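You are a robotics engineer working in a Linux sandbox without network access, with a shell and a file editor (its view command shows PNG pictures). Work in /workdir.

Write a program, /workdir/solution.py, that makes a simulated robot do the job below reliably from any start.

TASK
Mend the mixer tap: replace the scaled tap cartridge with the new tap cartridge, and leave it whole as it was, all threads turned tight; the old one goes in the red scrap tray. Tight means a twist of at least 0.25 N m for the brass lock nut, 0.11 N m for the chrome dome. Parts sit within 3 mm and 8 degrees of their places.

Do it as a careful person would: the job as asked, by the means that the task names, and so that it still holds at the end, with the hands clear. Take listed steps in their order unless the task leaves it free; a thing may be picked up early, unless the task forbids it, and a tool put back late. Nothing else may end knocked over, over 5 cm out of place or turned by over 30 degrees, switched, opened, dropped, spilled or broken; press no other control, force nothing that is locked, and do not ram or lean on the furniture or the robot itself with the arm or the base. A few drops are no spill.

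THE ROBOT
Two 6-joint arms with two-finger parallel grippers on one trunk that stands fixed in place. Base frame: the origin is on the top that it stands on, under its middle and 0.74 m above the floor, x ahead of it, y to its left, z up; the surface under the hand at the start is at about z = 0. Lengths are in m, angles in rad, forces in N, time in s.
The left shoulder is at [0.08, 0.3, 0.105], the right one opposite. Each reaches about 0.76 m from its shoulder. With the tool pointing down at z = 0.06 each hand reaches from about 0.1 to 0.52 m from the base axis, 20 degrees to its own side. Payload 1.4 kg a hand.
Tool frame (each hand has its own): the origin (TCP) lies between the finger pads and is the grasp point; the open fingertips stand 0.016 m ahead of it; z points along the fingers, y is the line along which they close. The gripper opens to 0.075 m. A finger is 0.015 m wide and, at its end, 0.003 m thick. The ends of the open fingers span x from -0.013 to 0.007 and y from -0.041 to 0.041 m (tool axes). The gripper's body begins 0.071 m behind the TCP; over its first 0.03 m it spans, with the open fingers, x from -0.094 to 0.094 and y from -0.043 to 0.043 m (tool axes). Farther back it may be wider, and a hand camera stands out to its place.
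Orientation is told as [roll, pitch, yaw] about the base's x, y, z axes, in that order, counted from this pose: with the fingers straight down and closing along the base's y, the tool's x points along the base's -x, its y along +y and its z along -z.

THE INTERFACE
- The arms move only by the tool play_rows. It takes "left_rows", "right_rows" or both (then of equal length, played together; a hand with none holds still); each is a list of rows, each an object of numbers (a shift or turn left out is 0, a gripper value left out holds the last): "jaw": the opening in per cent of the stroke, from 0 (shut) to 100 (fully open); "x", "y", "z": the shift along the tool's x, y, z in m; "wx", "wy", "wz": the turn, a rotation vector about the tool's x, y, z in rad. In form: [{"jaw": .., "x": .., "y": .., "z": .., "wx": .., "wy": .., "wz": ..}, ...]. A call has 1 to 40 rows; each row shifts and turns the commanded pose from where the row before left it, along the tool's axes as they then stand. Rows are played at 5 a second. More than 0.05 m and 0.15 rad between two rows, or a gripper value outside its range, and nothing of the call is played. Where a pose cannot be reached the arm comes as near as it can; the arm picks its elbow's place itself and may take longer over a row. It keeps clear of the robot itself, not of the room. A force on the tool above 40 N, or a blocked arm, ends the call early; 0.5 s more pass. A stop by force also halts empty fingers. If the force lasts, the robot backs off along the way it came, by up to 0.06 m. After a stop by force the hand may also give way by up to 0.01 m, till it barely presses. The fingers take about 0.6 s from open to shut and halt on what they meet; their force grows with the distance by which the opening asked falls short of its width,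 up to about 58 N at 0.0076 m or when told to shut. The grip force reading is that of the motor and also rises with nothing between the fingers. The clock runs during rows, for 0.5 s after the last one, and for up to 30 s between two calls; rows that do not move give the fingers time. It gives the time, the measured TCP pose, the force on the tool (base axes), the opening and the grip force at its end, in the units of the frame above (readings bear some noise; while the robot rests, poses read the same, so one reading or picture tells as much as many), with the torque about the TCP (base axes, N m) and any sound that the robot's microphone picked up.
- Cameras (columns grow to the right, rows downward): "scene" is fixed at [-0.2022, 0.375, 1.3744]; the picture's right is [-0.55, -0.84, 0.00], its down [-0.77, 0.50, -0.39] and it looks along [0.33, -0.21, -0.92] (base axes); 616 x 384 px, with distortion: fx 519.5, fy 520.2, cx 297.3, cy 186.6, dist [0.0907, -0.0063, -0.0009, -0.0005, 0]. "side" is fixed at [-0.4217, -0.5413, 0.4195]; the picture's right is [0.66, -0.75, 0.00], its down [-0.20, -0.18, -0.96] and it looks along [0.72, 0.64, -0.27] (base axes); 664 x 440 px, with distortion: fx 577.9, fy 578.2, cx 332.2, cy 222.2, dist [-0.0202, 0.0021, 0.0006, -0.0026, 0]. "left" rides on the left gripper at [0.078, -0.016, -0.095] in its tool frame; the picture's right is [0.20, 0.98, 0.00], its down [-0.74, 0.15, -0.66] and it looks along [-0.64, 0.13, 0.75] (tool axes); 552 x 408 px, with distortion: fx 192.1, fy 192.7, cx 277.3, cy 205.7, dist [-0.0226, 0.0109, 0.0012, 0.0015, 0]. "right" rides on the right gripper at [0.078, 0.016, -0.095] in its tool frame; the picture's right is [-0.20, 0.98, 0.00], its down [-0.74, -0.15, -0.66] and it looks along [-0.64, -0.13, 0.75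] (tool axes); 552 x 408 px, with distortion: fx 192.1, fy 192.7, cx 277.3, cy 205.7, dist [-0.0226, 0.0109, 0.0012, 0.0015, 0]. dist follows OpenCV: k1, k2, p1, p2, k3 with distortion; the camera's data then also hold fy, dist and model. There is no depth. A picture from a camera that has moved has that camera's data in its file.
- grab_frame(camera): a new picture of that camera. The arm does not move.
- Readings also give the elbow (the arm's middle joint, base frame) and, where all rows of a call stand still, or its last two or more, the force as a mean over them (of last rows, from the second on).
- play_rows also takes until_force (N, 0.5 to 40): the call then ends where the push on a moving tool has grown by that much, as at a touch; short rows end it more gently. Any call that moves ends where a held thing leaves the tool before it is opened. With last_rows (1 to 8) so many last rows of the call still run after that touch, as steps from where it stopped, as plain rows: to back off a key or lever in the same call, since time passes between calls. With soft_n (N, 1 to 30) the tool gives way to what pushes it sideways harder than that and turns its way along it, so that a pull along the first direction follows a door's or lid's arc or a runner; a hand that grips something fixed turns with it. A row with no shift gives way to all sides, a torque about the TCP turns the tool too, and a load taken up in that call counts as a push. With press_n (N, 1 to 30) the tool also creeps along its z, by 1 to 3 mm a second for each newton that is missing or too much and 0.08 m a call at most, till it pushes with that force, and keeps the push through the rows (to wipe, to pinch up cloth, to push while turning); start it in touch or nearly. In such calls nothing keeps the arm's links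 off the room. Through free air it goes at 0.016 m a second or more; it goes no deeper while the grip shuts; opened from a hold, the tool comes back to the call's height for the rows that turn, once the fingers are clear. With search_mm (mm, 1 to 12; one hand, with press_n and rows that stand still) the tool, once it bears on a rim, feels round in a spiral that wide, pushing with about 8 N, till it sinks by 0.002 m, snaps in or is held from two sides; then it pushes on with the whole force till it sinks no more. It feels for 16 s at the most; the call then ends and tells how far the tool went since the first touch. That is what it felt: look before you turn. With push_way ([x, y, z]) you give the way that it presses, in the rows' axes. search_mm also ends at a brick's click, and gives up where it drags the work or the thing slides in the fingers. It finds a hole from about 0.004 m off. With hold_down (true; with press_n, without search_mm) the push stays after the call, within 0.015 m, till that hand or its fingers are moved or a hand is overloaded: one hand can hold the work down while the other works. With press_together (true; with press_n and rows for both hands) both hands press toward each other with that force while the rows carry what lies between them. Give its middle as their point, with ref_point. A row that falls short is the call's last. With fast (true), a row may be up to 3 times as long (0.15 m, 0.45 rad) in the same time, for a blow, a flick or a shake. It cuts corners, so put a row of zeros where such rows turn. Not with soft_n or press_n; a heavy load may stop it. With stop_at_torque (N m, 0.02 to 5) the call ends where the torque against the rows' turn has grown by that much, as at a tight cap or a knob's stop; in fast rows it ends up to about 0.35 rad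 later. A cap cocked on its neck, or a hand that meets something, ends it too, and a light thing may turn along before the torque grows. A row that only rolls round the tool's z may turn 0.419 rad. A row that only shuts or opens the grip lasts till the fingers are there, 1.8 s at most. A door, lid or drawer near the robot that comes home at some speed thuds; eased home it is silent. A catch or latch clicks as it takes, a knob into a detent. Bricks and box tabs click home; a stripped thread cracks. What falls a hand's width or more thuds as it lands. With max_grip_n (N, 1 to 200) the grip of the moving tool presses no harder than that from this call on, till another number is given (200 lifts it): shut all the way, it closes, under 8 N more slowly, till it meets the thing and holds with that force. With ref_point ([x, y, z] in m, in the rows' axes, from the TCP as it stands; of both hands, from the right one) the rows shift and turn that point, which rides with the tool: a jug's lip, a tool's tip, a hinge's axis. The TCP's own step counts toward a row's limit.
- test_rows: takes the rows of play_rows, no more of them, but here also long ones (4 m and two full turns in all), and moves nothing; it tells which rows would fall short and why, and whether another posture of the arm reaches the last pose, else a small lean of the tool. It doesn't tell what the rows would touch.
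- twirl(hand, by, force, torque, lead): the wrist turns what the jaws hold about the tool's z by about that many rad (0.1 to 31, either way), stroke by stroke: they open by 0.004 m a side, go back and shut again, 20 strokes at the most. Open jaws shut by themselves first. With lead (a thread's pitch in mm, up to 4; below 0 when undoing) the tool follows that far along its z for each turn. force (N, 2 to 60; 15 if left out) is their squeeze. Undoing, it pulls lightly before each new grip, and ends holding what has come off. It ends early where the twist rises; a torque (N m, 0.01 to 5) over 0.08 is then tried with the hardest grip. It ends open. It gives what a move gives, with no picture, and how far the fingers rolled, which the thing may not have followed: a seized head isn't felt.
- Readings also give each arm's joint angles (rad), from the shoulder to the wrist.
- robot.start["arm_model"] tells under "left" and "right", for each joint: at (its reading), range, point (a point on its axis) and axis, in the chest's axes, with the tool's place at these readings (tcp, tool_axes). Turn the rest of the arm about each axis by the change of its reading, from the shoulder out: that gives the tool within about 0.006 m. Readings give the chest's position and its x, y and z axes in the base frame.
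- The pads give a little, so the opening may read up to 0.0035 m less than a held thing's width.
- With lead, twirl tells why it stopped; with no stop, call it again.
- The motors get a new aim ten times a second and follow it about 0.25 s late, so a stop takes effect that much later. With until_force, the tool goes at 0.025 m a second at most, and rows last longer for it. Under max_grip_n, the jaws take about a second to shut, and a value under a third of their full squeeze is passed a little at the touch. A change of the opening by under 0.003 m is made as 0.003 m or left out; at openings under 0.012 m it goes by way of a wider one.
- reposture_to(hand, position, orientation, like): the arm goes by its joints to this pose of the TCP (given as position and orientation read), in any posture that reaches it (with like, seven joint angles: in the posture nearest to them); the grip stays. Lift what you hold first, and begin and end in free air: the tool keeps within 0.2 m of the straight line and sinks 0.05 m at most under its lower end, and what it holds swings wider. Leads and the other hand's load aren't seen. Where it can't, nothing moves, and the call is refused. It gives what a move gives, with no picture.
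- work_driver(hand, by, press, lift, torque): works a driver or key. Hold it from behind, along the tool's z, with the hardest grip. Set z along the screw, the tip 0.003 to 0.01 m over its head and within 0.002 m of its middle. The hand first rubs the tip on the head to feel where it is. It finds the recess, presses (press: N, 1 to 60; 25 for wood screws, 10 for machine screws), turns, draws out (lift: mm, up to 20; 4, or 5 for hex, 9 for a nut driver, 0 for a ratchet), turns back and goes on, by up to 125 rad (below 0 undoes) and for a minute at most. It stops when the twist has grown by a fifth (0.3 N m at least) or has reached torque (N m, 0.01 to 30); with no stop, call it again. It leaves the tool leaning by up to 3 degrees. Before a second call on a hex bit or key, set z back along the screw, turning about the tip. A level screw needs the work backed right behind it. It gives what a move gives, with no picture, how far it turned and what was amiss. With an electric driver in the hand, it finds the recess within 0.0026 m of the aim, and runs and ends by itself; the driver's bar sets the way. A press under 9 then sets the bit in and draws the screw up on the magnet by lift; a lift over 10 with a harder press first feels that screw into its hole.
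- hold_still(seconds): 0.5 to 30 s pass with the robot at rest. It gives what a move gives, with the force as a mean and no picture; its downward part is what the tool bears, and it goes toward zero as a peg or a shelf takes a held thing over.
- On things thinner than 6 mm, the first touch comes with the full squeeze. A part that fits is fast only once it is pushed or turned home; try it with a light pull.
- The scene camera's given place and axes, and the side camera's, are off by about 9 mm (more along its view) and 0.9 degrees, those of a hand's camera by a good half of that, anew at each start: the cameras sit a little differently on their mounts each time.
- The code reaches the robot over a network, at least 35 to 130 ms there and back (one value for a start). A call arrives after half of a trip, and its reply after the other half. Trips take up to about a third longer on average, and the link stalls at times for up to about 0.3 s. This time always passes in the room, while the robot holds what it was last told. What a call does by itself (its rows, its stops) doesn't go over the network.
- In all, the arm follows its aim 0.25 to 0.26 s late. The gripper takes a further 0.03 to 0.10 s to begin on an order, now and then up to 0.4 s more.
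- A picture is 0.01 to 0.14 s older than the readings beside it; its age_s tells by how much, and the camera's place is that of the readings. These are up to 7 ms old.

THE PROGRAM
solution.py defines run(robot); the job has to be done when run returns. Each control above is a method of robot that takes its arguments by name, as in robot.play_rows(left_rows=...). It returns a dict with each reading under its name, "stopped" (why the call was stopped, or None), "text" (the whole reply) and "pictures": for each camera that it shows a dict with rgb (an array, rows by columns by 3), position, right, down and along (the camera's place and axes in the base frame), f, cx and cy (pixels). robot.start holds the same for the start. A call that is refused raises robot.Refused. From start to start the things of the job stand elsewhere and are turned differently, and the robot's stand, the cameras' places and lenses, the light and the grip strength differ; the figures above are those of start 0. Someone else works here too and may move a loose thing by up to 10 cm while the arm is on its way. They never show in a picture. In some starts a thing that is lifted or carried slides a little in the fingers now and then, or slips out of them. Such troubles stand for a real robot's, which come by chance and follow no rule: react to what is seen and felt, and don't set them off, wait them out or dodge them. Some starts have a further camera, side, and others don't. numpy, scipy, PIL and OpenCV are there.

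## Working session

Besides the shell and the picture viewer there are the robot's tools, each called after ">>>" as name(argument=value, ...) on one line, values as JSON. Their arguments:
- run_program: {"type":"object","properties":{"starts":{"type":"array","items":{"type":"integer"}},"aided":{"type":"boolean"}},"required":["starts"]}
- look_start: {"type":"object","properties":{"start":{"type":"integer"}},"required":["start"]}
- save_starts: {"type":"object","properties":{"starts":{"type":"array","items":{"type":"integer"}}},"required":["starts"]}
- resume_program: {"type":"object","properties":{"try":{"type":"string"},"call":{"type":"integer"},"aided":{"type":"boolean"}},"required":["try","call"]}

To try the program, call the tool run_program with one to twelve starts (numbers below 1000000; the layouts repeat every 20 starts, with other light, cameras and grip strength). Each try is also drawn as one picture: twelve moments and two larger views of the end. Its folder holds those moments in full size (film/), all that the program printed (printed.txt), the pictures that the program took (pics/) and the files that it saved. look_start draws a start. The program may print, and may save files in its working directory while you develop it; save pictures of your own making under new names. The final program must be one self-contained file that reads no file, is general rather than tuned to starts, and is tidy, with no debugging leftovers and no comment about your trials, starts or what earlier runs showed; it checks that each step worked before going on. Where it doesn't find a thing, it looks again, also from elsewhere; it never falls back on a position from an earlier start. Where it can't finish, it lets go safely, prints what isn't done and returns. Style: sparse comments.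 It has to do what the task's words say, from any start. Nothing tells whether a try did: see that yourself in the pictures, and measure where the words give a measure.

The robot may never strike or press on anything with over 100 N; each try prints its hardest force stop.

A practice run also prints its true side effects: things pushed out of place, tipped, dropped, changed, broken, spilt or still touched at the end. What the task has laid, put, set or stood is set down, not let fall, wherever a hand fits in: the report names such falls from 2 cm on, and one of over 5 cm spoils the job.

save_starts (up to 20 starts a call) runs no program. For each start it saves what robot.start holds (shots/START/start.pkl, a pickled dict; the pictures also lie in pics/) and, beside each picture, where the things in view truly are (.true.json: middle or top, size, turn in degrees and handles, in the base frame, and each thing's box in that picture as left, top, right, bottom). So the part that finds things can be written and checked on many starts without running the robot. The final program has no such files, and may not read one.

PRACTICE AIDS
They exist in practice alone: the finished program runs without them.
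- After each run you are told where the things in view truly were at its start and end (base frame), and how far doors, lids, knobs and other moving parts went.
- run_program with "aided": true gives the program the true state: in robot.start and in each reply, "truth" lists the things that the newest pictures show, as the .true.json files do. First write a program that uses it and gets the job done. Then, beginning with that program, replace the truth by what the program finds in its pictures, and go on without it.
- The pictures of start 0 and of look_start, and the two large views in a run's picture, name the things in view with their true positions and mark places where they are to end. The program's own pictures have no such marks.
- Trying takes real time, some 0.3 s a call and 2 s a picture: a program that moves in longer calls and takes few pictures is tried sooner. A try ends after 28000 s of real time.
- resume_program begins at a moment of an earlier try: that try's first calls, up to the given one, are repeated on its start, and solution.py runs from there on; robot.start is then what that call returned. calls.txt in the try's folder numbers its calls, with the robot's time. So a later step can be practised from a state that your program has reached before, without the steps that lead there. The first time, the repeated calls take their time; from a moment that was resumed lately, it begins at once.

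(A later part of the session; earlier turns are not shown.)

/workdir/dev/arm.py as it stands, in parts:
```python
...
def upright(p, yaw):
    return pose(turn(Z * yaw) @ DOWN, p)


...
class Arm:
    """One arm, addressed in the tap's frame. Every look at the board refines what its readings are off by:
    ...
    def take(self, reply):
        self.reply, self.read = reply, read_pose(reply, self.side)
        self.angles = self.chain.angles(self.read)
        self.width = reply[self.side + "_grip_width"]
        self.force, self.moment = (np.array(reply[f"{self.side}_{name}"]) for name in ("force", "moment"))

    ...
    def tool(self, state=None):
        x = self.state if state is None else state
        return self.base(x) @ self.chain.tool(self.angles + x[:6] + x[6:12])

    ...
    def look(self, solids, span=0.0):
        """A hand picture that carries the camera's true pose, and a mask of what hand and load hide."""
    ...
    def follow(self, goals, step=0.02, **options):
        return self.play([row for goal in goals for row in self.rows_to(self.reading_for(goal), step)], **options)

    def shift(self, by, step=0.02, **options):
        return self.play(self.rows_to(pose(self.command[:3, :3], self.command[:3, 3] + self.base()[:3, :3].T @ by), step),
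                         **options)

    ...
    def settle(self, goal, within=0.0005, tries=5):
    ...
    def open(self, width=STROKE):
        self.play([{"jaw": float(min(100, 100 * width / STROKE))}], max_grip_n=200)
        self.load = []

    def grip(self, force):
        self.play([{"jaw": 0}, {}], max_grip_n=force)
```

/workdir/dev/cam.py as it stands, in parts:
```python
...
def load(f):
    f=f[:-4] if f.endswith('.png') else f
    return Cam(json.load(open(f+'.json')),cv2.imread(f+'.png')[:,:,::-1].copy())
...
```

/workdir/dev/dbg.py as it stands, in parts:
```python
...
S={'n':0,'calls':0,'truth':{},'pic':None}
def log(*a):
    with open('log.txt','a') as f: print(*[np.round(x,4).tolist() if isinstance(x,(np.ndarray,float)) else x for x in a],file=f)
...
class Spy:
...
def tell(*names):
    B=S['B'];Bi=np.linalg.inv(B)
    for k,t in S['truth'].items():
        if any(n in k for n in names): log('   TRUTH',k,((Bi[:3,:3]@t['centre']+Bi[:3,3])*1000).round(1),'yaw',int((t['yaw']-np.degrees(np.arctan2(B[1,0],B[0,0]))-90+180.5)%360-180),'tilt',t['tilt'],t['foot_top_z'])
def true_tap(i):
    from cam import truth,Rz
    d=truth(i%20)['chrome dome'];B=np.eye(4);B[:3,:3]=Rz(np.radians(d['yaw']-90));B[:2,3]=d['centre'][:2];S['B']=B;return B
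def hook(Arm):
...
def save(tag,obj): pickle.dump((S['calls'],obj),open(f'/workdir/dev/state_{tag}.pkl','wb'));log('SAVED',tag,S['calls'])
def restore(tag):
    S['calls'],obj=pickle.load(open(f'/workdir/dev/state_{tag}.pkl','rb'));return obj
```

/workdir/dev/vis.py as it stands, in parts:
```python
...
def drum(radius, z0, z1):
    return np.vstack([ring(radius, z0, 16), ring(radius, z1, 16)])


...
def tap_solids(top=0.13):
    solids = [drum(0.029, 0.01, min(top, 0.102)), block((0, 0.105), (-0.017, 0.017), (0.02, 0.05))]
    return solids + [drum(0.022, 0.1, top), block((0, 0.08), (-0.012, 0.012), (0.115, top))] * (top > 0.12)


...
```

```bash
cd /workdir; cat dev/ex.py; cat dev/cam.py; cat shots/4/pics/000_scene.true.json | head -c 3000; ls runs/010_start4 runs/010_start4/pics | head -60; tail -30 runs/010_start4/log.txt
```

```text
from kin import *
import pickle,os
_f=open('log.txt','w')
def log(*a):
    print(*[np.round(x,4).tolist() if isinstance(x,(np.ndarray,float)) else x for x in a],file=_f,flush=True)
def upright(p,yaw): return pose(turn(Z*yaw)@DOWN,p)
def yaw_of(T): return np.arctan2(-T[0,1],T[1,1])
def desc(T): return f"p{(T[:3,3]*1000).round(1).tolist()} tilt{np.degrees(T[:2,2]).round(1).tolist()} yaw{np.degrees(yaw_of(T)):.1f}"
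class A:
    def __init__(s,robot,h,B,M=None,start=None):
        s.robot=robot;s.h=h;s.B=B;s.take(robot.start);s.cmd=s.read.copy()
        st=start or robot.start
        s.ch=Chain(st['arm_model'][h],np.array(st['chest position']));s.d=np.zeros(6)
        v=View(st['pictures'][h]);r=pose(Rotation.from_euler('xyz',st[h+'_orientation']).as_matrix()@DOWN,st[h+'_position'])
        s.M,_=fit_mount([(v,inv(r)@v.pose,0.075)]);s.n=0;s.top=0.13;s.held=[]
    def take(s,r):
        h=s.h;s.r=r
        s.read=pose(Rotation.from_euler('xyz',r[h+'_orientation']).as_matrix()@DOWN,r[h+'_position']);s.w=r[h+'_grip_width']
    def true(s): return s.ch.tool(s.ch.angles(s.read)+s.d)
    def aim(s,G): return s.ch.tool(s.ch.angles(G)-s.d)
    def show(s,tag=''):
        r=s.r;h=s.h
        log(tag,'t',r['clock'],desc(inv(s.B)@s.true()),'cmd-read',((s.cmd-s.read)[:3,3]*1000).round(1),'F',r[h+'_force'],'M',r[h+'_moment'],'w',r[h+'_grip_width'],r[h+'_grasp_force'],r['stopped'] or '',[l for l in r['text'].split('\n') if not l.startswith(('left_','right_','chest','clock')) and 'joints allow' not in l] or '')
    def rows(s,T,step=0.02,ang=0.12):
        w=turn_of(s.cmd[:3,:3].T@T[:3,:3]);d=(T-s.cmd)[:3,3];n=int(max(1,np.ceil(np.linalg.norm(d)/step),np.ceil(np.linalg.norm(w)/ang)))
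        R=s.cmd[:3,:3];out=[]
        for i in range(n):
            out.append(dict(zip(('x','y','z','wx','wy','wz'),np.r_[R.T@d,w]/n)));R=R@turn(w/n)
        s.cmd=T.copy();return out
    def play(s,rows,tag='',**k):
        s.take(s.robot.play_rows(**{s.h+'_rows':rows},**k));s.show(tag)
        if s.r['stopped'] or 'out of reach' in s.r['text'] or 'press_n' in k or 'soft_n' in k: s.cmd=s.read.copy()
        return s.r
    def go(s,G,step=0.02,ang=0.12,tag='go',**k): return s.play(s.rows(s.aim(G),step,ang),tag,**k)
    def rel(s,d,step=0.02,tag='rel',roll=0,ang=0.12,**k):
        T=s.cmd@pose(turn(Z*roll));T[:3,3]+=d;return s.play(s.rows(T,step,ang),tag,**k)
    def nudge(s,G,tag='nudge',**k):
        T=s.aim(G);C=s.cmd.copy();C[:3,3]+=(T-s.read)[:3,3];C[:3,:3]=T[:3,:3]@s.read[:3,:3].T@C[:3,:3]
        return s.play(s.rows(C),tag,**k)
    def jaw(s,j,**k): return s.play([dict(jaw=j),{}],'jaw',**k)
    def pic(s,cam=None,name=None):
        r=s.robot.grab_frame(camera=cam or s.h);p=r['pictures'][cam or s.h];s.n+=1
        s.truth={t['name']:t for t in r.get('truth',[]) if 'centre' in t}
        name=name or f'{s.n:02d}'
        cv2.imwrite(f'my_{name}.png',p['rgb'][:,:,::-1]);s.last=dict(pic=p,read=s.read,M=s.M,w=s.w,truth=s.truth,B=s.B,d=s.d);s.name=name
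        pickle.dump(s.last,open(f'my_{name}.pkl','wb'))
        return View(p)
    def look(s,span=0.0,name=None):
        v=s.pic(name=name);hand=shade(v,hand_solids(s.w)+s.held,s.M);C=inv(s.B)@s.true()@s.M
        if span: C=board_shift(v,C,hand,tap_solids(s.top),span)
        C,cov,g,n=fit_board(v,C,hand,tap_solids(s.top),[.02]*3+[.1]*3)
        old=s.true()
        if g>50: s.d=s.ch.angles(s.B@C@inv(s.M))-s.ch.angles(s.read)
        s.last['C']=C;pickle.dump(s.last,open(f'my_{s.name}.pkl','wb'))
        log('LOOK',s.name,g,n,desc(inv(s.B)@s.true()),'shift',((s.true()-old)[:3,3]*1000).round(1));return v
    def tell(s,*names):
        for k,t in s.truth.items():
            if any(n in k for n in names): log('   TRUTH',k,(put(inv(s.B),t['centre'])*1000).round(1),t['size'],'yaw',round(t['yaw']-np.degrees(np.arctan2(s.B[1,0],s.B[0,0]))-90),'tilt',t['tilt'],t['foot_top_z'])
    def call(s,name,**k):
        s.take(getattr(s.robot,name)(**k));s.show(name);s.cmd=s.read.copy();return s.r
    def save(s,tag): pickle.dump((s.cmd,s.d,s.top),open(f'/workdir/dev/state_{tag}.pkl','wb'))
    def restore(s,tag): s.cmd,s.d,s.top=pickle.load(open(f'/workdir/dev/state_{tag}.pkl','rb'))
def setup(robot,i):
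    from cam import truth
    d=truth(i)['chrome dome'];B=pose(turn(Z*np.radians(d['yaw']-90)),[d['centre'][0],d['centre'][1],0])
    return A(robot,'left' if B[1,3]>0 else 'right',B,start=pickle.load(open(f'/workdir/shots/{i}/start.pkl','rb'))),B
def sweep(a,z0,z1,y0,y1,step=0.14):
    n=int(np.ceil(abs(y1-y0)/step));rows=[]
    for t in np.arange(1,n+1)/n: rows+=a.rows(a.aim(a.B@upright([0,0,z0+(z1-z0)*t],y0+(y1-y0)*t)),0.05,0.15)
    return rows
def settle(a,G,n=3,tol=0.0006):
    for k in range(n):
        a.look()
        if np.linalg.norm((a.true()-G)[:3,3])<tol: break
        a.nudge(G)
def undo(a,z,name,jaw,y0=-0.6,y1=2.0,grip=30):
    at=lambda z,yaw=0,x=0,y=0:a.B@upright([x,y,z],yaw)
    for k in range(12):
        a.go(at(z,y0),ang=0.14);settle(a,at(z,y0),2,0.001)
        a.jaw(0,max_grip_n=grip);z0=a.true()[2,3]
        rows=sweep(a,z+0.002,z+0.003,y0,y1)
        if k==0:
            for i in range(4): a.play(rows[i:i+1],'first')
            rows=rows[4:]
        a.play(rows,'stroke');a.look();a.tell(name)
        a.rel(Z*0.008,tag='pull')
        if a.true()[2,3]>z0+0.005: return True
        a.rel(-Z*0.010);a.jaw(jaw);z+=0.0015*(y1-y0)/6.283
def setdown(a,G,zc,jaw=100):
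    a.go(upright([*G[:2,3],0.15],yaw_of(G)));a.go(upright([*G[:2,3],zc+0.012],yaw_of(G)));settle(a,upright([*G[:2,3],zc+0.012],yaw_of(G)),1)
    a.rel(-Z*0.024,step=0.003,until_force=4,tag='down');a.look();a.tell('dome','nut','lever','scaled')
    a.jaw(jaw);a.rel(Z*0.03);a.look();a.tell('dome','nut','lever','scaled');a.rel(Z*0.09)
import numpy as np, cv2, json, pickle, glob
from scipy.spatial.transform import Rotation as Ro
def Rz(a): return Ro.from_rotvec([0,0,a]).as_matrix()
def ortho(R):
    u,_,vt=np.linalg.svd(R); return u@vt
class Cam:
    def __init__(s,d,rgb=None):
        s.rgb=d['rgb'] if rgb is None else rgb
        s.p=np.array(d['position'],float); s.R=ortho(np.array([d['right'],d['down'],d['along']],float).T)
        s.f=np.array([d['f'],d.get('fy',d['f'])]); s.c=np.array([d['cx'],d['cy']]); s.k=np.array(d.get('dist',[0]*5),float)
    def px(s,P,p=None,R=None):
        p=s.p if p is None else p; R=s.R if R is None else R
        q=(np.asarray(P,float)-p)@R
        x=q[...,0]/q[...,2];y=q[...,1]/q[...,2];r2=x*x+y*y;k=s.k
        g=1+k[0]*r2+k[1]*r2*r2+k[4]*r2**3
        return np.stack([x*g+2*k[2]*x*y+k[3]*(r2+2*x*x),y*g+k[2]*(r2+2*y*y)+2*k[3]*x*y],-1)*s.f+s.c
    def ray(s,uv):
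        uv=np.asarray(uv,float);K=np.array([[s.f[0],0,s.c[0]],[0,s.f[1],s.c[1]],[0,0,1]])
        n=cv2.undistortPointsIter(uv.reshape(-1,1,2),K,s.k,None,None,(3,30,1e-9)).reshape(uv.shape)
        return np.concatenate([n,np.ones(n.shape[:-1]+(1,))],-1)@s.R.T
    def on(s,uv,z):
        d=s.ray(uv); return s.p+d*((z-s.p[2])/d[...,2])[...,None]
def load(f):
    f=f[:-4] if f.endswith('.png') else f
    return Cam(json.load(open(f+'.json')),cv2.imread(f+'.png')[:,:,::-1].copy())
def truth(i):
    T={}
    for f in glob.glob(f'/workdir/shots/{i}/pics/*.true.json'):
        for t in json.load(open(f))['things']:
            if 'centre' in t: T[t['name']]=t
    return T
def rectify(c,o,yaw,z,half=0.12,res=0.0005):
    g=np.arange(-half,half,res);X,Y=np.meshgrid(g,-g)
    P=np.stack([X,Y,np.full_like(X,z)],-1)@Rz(yaw).T+[o[0],o[1],0]
    uv=c.px(P).astype(np.float32)
    return cv2.remap(c.rgb,uv[...,0],uv[...,1],cv2.INTER_CUBIC)
{"time_s": 0.0, "things": [{"name": "new tap cartridge", "centre": [0.193, 0.011, 0.032], "size": [0.035, 0.038, 0.064], "yaw": -155.0, "tilt": 0, "foot_top_z": [0.0, 0.064], "box": [344, 151, 356, 166]}, {"name": "chrome dome", "centre": [0.228, -0.162, 0.085], "size": [0.054, 0.054, 0.034], "yaw": 91.0, "tilt": 0, "foot_top_z": [0.068, 0.102], "box": [298, 185, 318, 203]}, {"name": "tap lever", "centre": [0.256, -0.161, 0.117], "size": [0.042, 0.099, 0.027], "yaw": 91.0, "tilt": 0, "foot_top_z": [0.103, 0.13], "box": [301, 180, 328, 213]}, {"name": "red scrap tray", "top": [0.246, 0.133, 0.004], "size": [0.108, 0.088], "yaw": -109.0}, {"name": "red scrap tray", "centre": [0.246, 0.133, 0.014], "size": [0.12, 0.1, 0.028], "yaw": 71.0, "tilt": 0, "foot_top_z": [0.0, 0.028], "box": [370, 130, 420, 172]}]}runs/010_start4:
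calls.txt
film
film.png
log.txt
my_01.pkl
my_01.png
my_02.pkl
my_02.png
my_03.pkl
my_03.png
my_04.pkl
my_04.png
my_05.pkl
my_05.png
my_06.pkl
my_06.png
my_07.pkl
my_07.png
my_08.pkl
my_08.png
my_09.pkl
my_09.png
my_10.pkl
my_10.png
my_11.pkl
my_11.png
my_12.pkl
my_12.png
my_13.pkl
my_13.png
my_14.pkl
my_14.png
my_15.pkl
my_15.png
my_16.pkl
my_16.png
my_17.pkl
my_17.png
my_18.pkl
my_18.png
my_19.pkl
my_19.png
my_20.pkl
my_20.png
my_21.pkl
my_21.png
my_22.pkl
my_22.png
my_23.pkl
my_23.png
my_24.pkl
my_24.png
pics
printed.txt
solution.py

runs/010_start4/pics:
051_right.json
051_right.png
pull t 109.4 p[0.5, -1.2, 101.4] tilt[-2.4, 0.2] yaw113.1 cmd-read [1.0, -0.3, 3.8] F [-0.4, 0.5, -1.2] M [0.04, 0.04, -0.02] w 0.0533 32.2  
rel t 110.5 p[2.4, -1.8, 122.9] tilt[-1.9, -0.1] yaw113.4 cmd-read [-0.9, 0.2, 2.3] F [0.1, -1.0, -1.0] M [0.04, 0.03, -0.02] w 0.0533 31.1  
LOOK 16 127 141 p[3.1, -1.8, 122.9] tilt[-1.9, 0.1] yaw113.4 shift [0.7, 0.0, -0.1]
   TRUTH brass lock nut [0.0, 0.0, 84.0] [0.048, 0.048, 0.024] yaw 0 tilt 0 [0.072, 0.096]
   TRUTH chrome dome [2.0, -1.0, 116.0] [0.054, 0.054, 0.034] yaw 21 tilt 1 [0.098, 0.133]
rel t 111.7 p[3.9, -1.7, 153.4] tilt[-1.6, 0.3] yaw113.4 cmd-read [-1.7, 0.1, 1.7] F [-0.3, -0.7, -1.7] M [0.07, -0.01, -0.02] w 0.0533 31.4  
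LOOK 17 134 154 p[2.9, -1.5, 153.8] tilt[-1.4, 0.2] yaw113.5 shift [-1.0, 0.2, 0.4]
   TRUTH brass lock nut [0.0, 0.0, 84.0] [0.048, 0.048, 0.024] yaw 0 tilt 0 [0.072, 0.096]
   TRUTH chrome dome [3.0, -1.1, 147.0] [0.054, 0.054, 0.034] yaw 21 tilt 1 [0.129, 0.164]
go t 114.7 p[0.7, -0.8, 156.9] tilt[-0.2, -0.1] yaw40.5 cmd-read [-0.7, 0.8, -1.9] F [-1.2, -0.6, -1.5] M [-0.01, 0.02, -0.02] w 0.0533 31.7  
go t 117.0 p[57.5, -149.2, 152.5] tilt[-0.4, 0.1] yaw-0.7 cmd-read [2.0, 0.2, -2.4] F [-1.8, 0.0, -1.3] M [-0.03, 0.05, 0.0] w 0.0533 32.4  
go t 118.8 p[63.2, -149.8, 42.8] tilt[0.7, -0.0] yaw-1.0 cmd-read [-3.8, 0.7, -6.8] F [-0.5, 0.2, 0.8] M [0.02, 0.01, -0.01] w 0.0533 31.9  
LOOK 18 58 61 p[64.3, -145.6, 42.8] tilt[-0.5, 0.2] yaw-0.4 shift [1.0, 4.3, -0.0]
nudge t 119.8 p[58.9, -147.5, 34.2] tilt[-0.9, 0.0] yaw-1.0 cmd-read [-3.3, -0.8, -5.0] F [0.6, 0.2, -0.2] M [0.02, 0.04, -0.01] w 0.0533 31.7  
down t 121.8 p[59.6, -148.4, 23.1] tilt[-0.2, 0.1] yaw-1.2 cmd-read [-4.0, -0.0, -18.2] F [-0.2, 0.6, 0.4] M [0.02, -0.01, 0.01] w 0.0533 31.6 stopped in row 7 (right hand): the force on the tool changed by as much as was asked; the commanded pose now lies on the row's line, as far along as the tool got ["stopped in row 7 (right hand): the force on the tool changed by as much as was asked; the commanded pose now lies on the row's line, as far along as the tool got"]
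LOOK 19 55 63 p[59.5, -147.8, 22.6] tilt[0.3, -0.1] yaw-1.4 shift [-0.1, 0.6, -0.5]
   TRUTH chrome dome [57.4, -147.0, 18.0] [0.054, 0.054, 0.034] yaw -94 tilt 2 [0.0, 0.036]
   TRUTH tap lever [-51.3, -72.1, 20.0] [0.042, 0.099, 0.027] yaw -171 tilt 90 [-0.003, 0.043]
jaw t 123.2 p[59.2, -148.0, 22.7] tilt[0.3, -0.1] yaw-1.5 cmd-read [0.3, 0.2, -0.1] F [-0.6, -0.1, 0.0] M [-0.01, -0.01, -0.07] w 0.075 0.2  
rel t 124.3 p[56.0, -148.4, 48.5] tilt[-0.6, -0.1] yaw-1.5 cmd-read [3.5, 0.6, 4.6] F [0.0, -0.3, -1.2] M [-0.04, -0.05, 0.01] w 0.075 0.1  
LOOK 20 65 65 p[57.2, -149.1, 48.4] tilt[-1.3, 0.1] yaw-1.2 shift [1.2, -0.7, -0.1]
   TRUTH chrome dome [57.4, -147.0, 17.0] [0.054, 0.054, 0.034] yaw -94 tilt 0 [0.0, 0.034]
   TRUTH tap lever [-51.3, -72.1, 20.0] [0.042, 0.099, 0.027] yaw -171 tilt 90 [-0.003, 0.043]
rel t 126.1 p[58.9, -149.3, 138.5] tilt[-1.4, 0.1] yaw-1.1 cmd-read [2.0, 0.8, 5.1] F [-0.5, 0.5, -1.0] M [0.03, -0.03, -0.01] w 0.075 0.1  
go t 128.4 p[0.1, -0.6, 148.1] tilt[-0.5, -0.2] yaw-0.3 cmd-read [-0.1, 0.6, 1.9] F [-0.1, -0.8, -1.3] M [0.01, -0.04, 0.01] w 0.075 0.0  
LOOK 21 171 186 p[-0.1, -4.7, 147.9] tilt[1.1, 0.1] yaw-1.0 shift [-0.2, -4.0, -0.2]
go t 131.8 p[3.0, 0.8, 150.0] tilt[0.1, -0.1] yaw85.1 cmd-read [-3.0, -0.9, -0.1] F [0.6, -0.1, -0.4] M [-0.01, -0.03, -0.02] w 0.075 0.1  
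LOOK 22 147 160 p[2.6, -0.3, 149.9] tilt[0.2, 0.1] yaw84.9 shift [-0.4, -1.1, -0.1]
go t 133.2 p[0.6, -1.5, 113.1] tilt[-0.1, -0.3] yaw85.3 cmd-read [-0.6, 1.5, -3.1] F [0.2, 0.4, 1.1] M [0.02, -0.01, -0.03] w 0.075 0.0  
LOOK 24 130 144 p[-0.8, -2.7, 112.9] tilt[0.5, 0.2] yaw85.2 shift [-1.3, -1.2, -0.2]
```

View /workdir/start0/pics/000_scene.png

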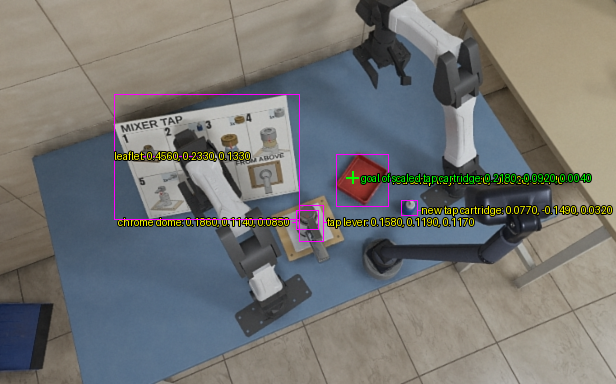

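```bash
cd /workdir; cat > dev/xp.py <<'EOF'
from arm import *
import dbg,pickle
from dbg import log,tell,save,restore,S
dbg.hook(Arm)
def begin(robot,i,side=None):
    robot=dbg.Spy(robot);B=dbg.true_tap(i);st=pickle.load(open(f'/workdir/shots/{i}/start.pkl','rb'))
    a=Arm(robot,st,side or ('left' if B[1,3]>0 else 'right'),B);return robot,a
def again(robot,i,tag):
    robot=dbg.Spy(robot);dbg.true_tap(i);a=restore(tag);a.robot=robot;return robot,a
def at(z,yaw=0,x=0,y=0): return upright([x,y,z],yaw)
def spiral(z0,z1,y0,y1,step=0.14):
    n=int(np.ceil(abs(y1-y0)/step));return [at(z0+(z1-z0)*t,y0+(y1-y0)*t) for t in np.arange(1,n+1)/n]
def centre(a,G,top,n=2,tol=0.0006):
    for k in range(n):
        a.look(tap_solids(top))
        if np.linalg.norm((a.tool()-G)[:2,3])<tol: break
        a.settle(G)
def undo(a,z,name,jaw,top,y0=-0.6,y1=2.0,grip=30):
    for k in range(14):
        a.follow([at(z,y0)]);centre(a,at(z,y0),top,2,0.001)
        a.grip(grip);z0=a.tool()[2,3]
        G=spiral(z+0.002,z+0.003,y0,y1)
        if k==0:
            for i in range(5): a.follow(G[i:i+1])
            G=G[5:]
        a.follow(G);a.look(tap_solids(top));tell(name)
        a.shift(Z*0.008)
        if a.tool()[2,3]>z0+0.005: return True
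        a.shift(-Z*0.010);a.open(jaw);z+=0.0015*(y1-y0)/6.283
def setdown(a,x,y,yaw,zc,top,jaw=0.075,names=()):
    a.follow([at(0.15,yaw,x,y)]);a.follow([at(zc+0.012,yaw,x,y)]);a.look(tap_solids(top));a.settle(at(zc+0.012,yaw,x,y),0.001,2)
    a.shift(-Z*0.024,0.003,until_force=4);a.look(tap_solids(top));tell(*names)
    a.open(jaw);a.shift(Z*0.03);a.look(tap_solids(top));tell(*names);a.follow([at(0.15,yaw,x,y)])
EOF
cat > solution.py <<'EOF'
import sys; sys.path.insert(0,'/workdir/dev')
from xp import *
def run(robot):
    robot,a=begin(robot,4);a.take(robot.start);a.command=pickle.load(open('/workdir/dev/state_b.pkl','rb'))[0];S['calls']=120
    a.look(tap_solids(0.12),0.03);a.follow([at(0.15,1.5)]);a.look(tap_solids(0.12));a.follow([at(0.15,0)]);a.look(tap_solids(0.12));a.follow([at(0.11,-0.524)]);a.look(tap_solids(0.12))
    ok=undo(a,0.089,'nut',0.064,0.12,-0.524-0.262,2.094-0.262)
    log('freed',ok)
    a.load=[drum(0.026,-0.01,0.02)]
    a.shift(Z*0.02);a.look(tap_solids(0.12));tell('nut','cartr');a.shift(Z*0.035);a.look(tap_solids(0.12));tell('nut','cartr')
    a.follow([at(0.155,0)]);a.look(tap_solids(0.12));tell('nut','cartr')
    save('c',a)
    setdown(a,0.13,-0.09,0,0.018,0.12,names=['nut'])
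    for y in (0,1.0,2.0,-0.8):
        a.follow([at(0.15,y)]);a.look(tap_solids(0.12))
    save('d',a)
EOF
```

```text
(no output)
```

>>> resume_program(try="runs/010_start4", call=120, aided=true)

```text
start 4: the program ran to its end; ended at 430 s after 232 calls; force stops 0; side effects: none; picture: runs/012_start4/film.png
truly, at the start (base frame, m): new tap cartridge middle [0.193, 0.011, 0.032], turned -155.0 degrees; chrome dome middle [0.228, -0.162, 0.085], turned 91.0 degrees; tap lever middle [0.256, -0.161, 0.117], turned 91.0 degrees; red scrap tray top [0.246, 0.133, 0.004], turned -109.0 degrees; red scrap tray middle [0.246, 0.133, 0.014], turned 71.0 degrees
truly, at the end (base frame, m): new tap cartridge middle [0.193, 0.011, 0.032], turned -155.0 degrees; brass lock nut middle [0.227, -0.162, 0.088], turned 6.0 degrees; chrome dome middle [0.286, -0.308, 0.017], turned -6.0 degrees; tap lever middle [0.178, -0.235, 0.02], turned -80.0 degrees; scaled tap cartridge middle [0.229, -0.162, 0.088], turned 91.0 degrees; red scrap tray top [0.246, 0.133, 0.004], turned -109.0 degrees; red scrap tray middle [0.246, 0.133, 0.014], turned 71.0 degrees; leaflet middle [-0.142, -0.379, 0.133], turned 90.0 degrees
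```

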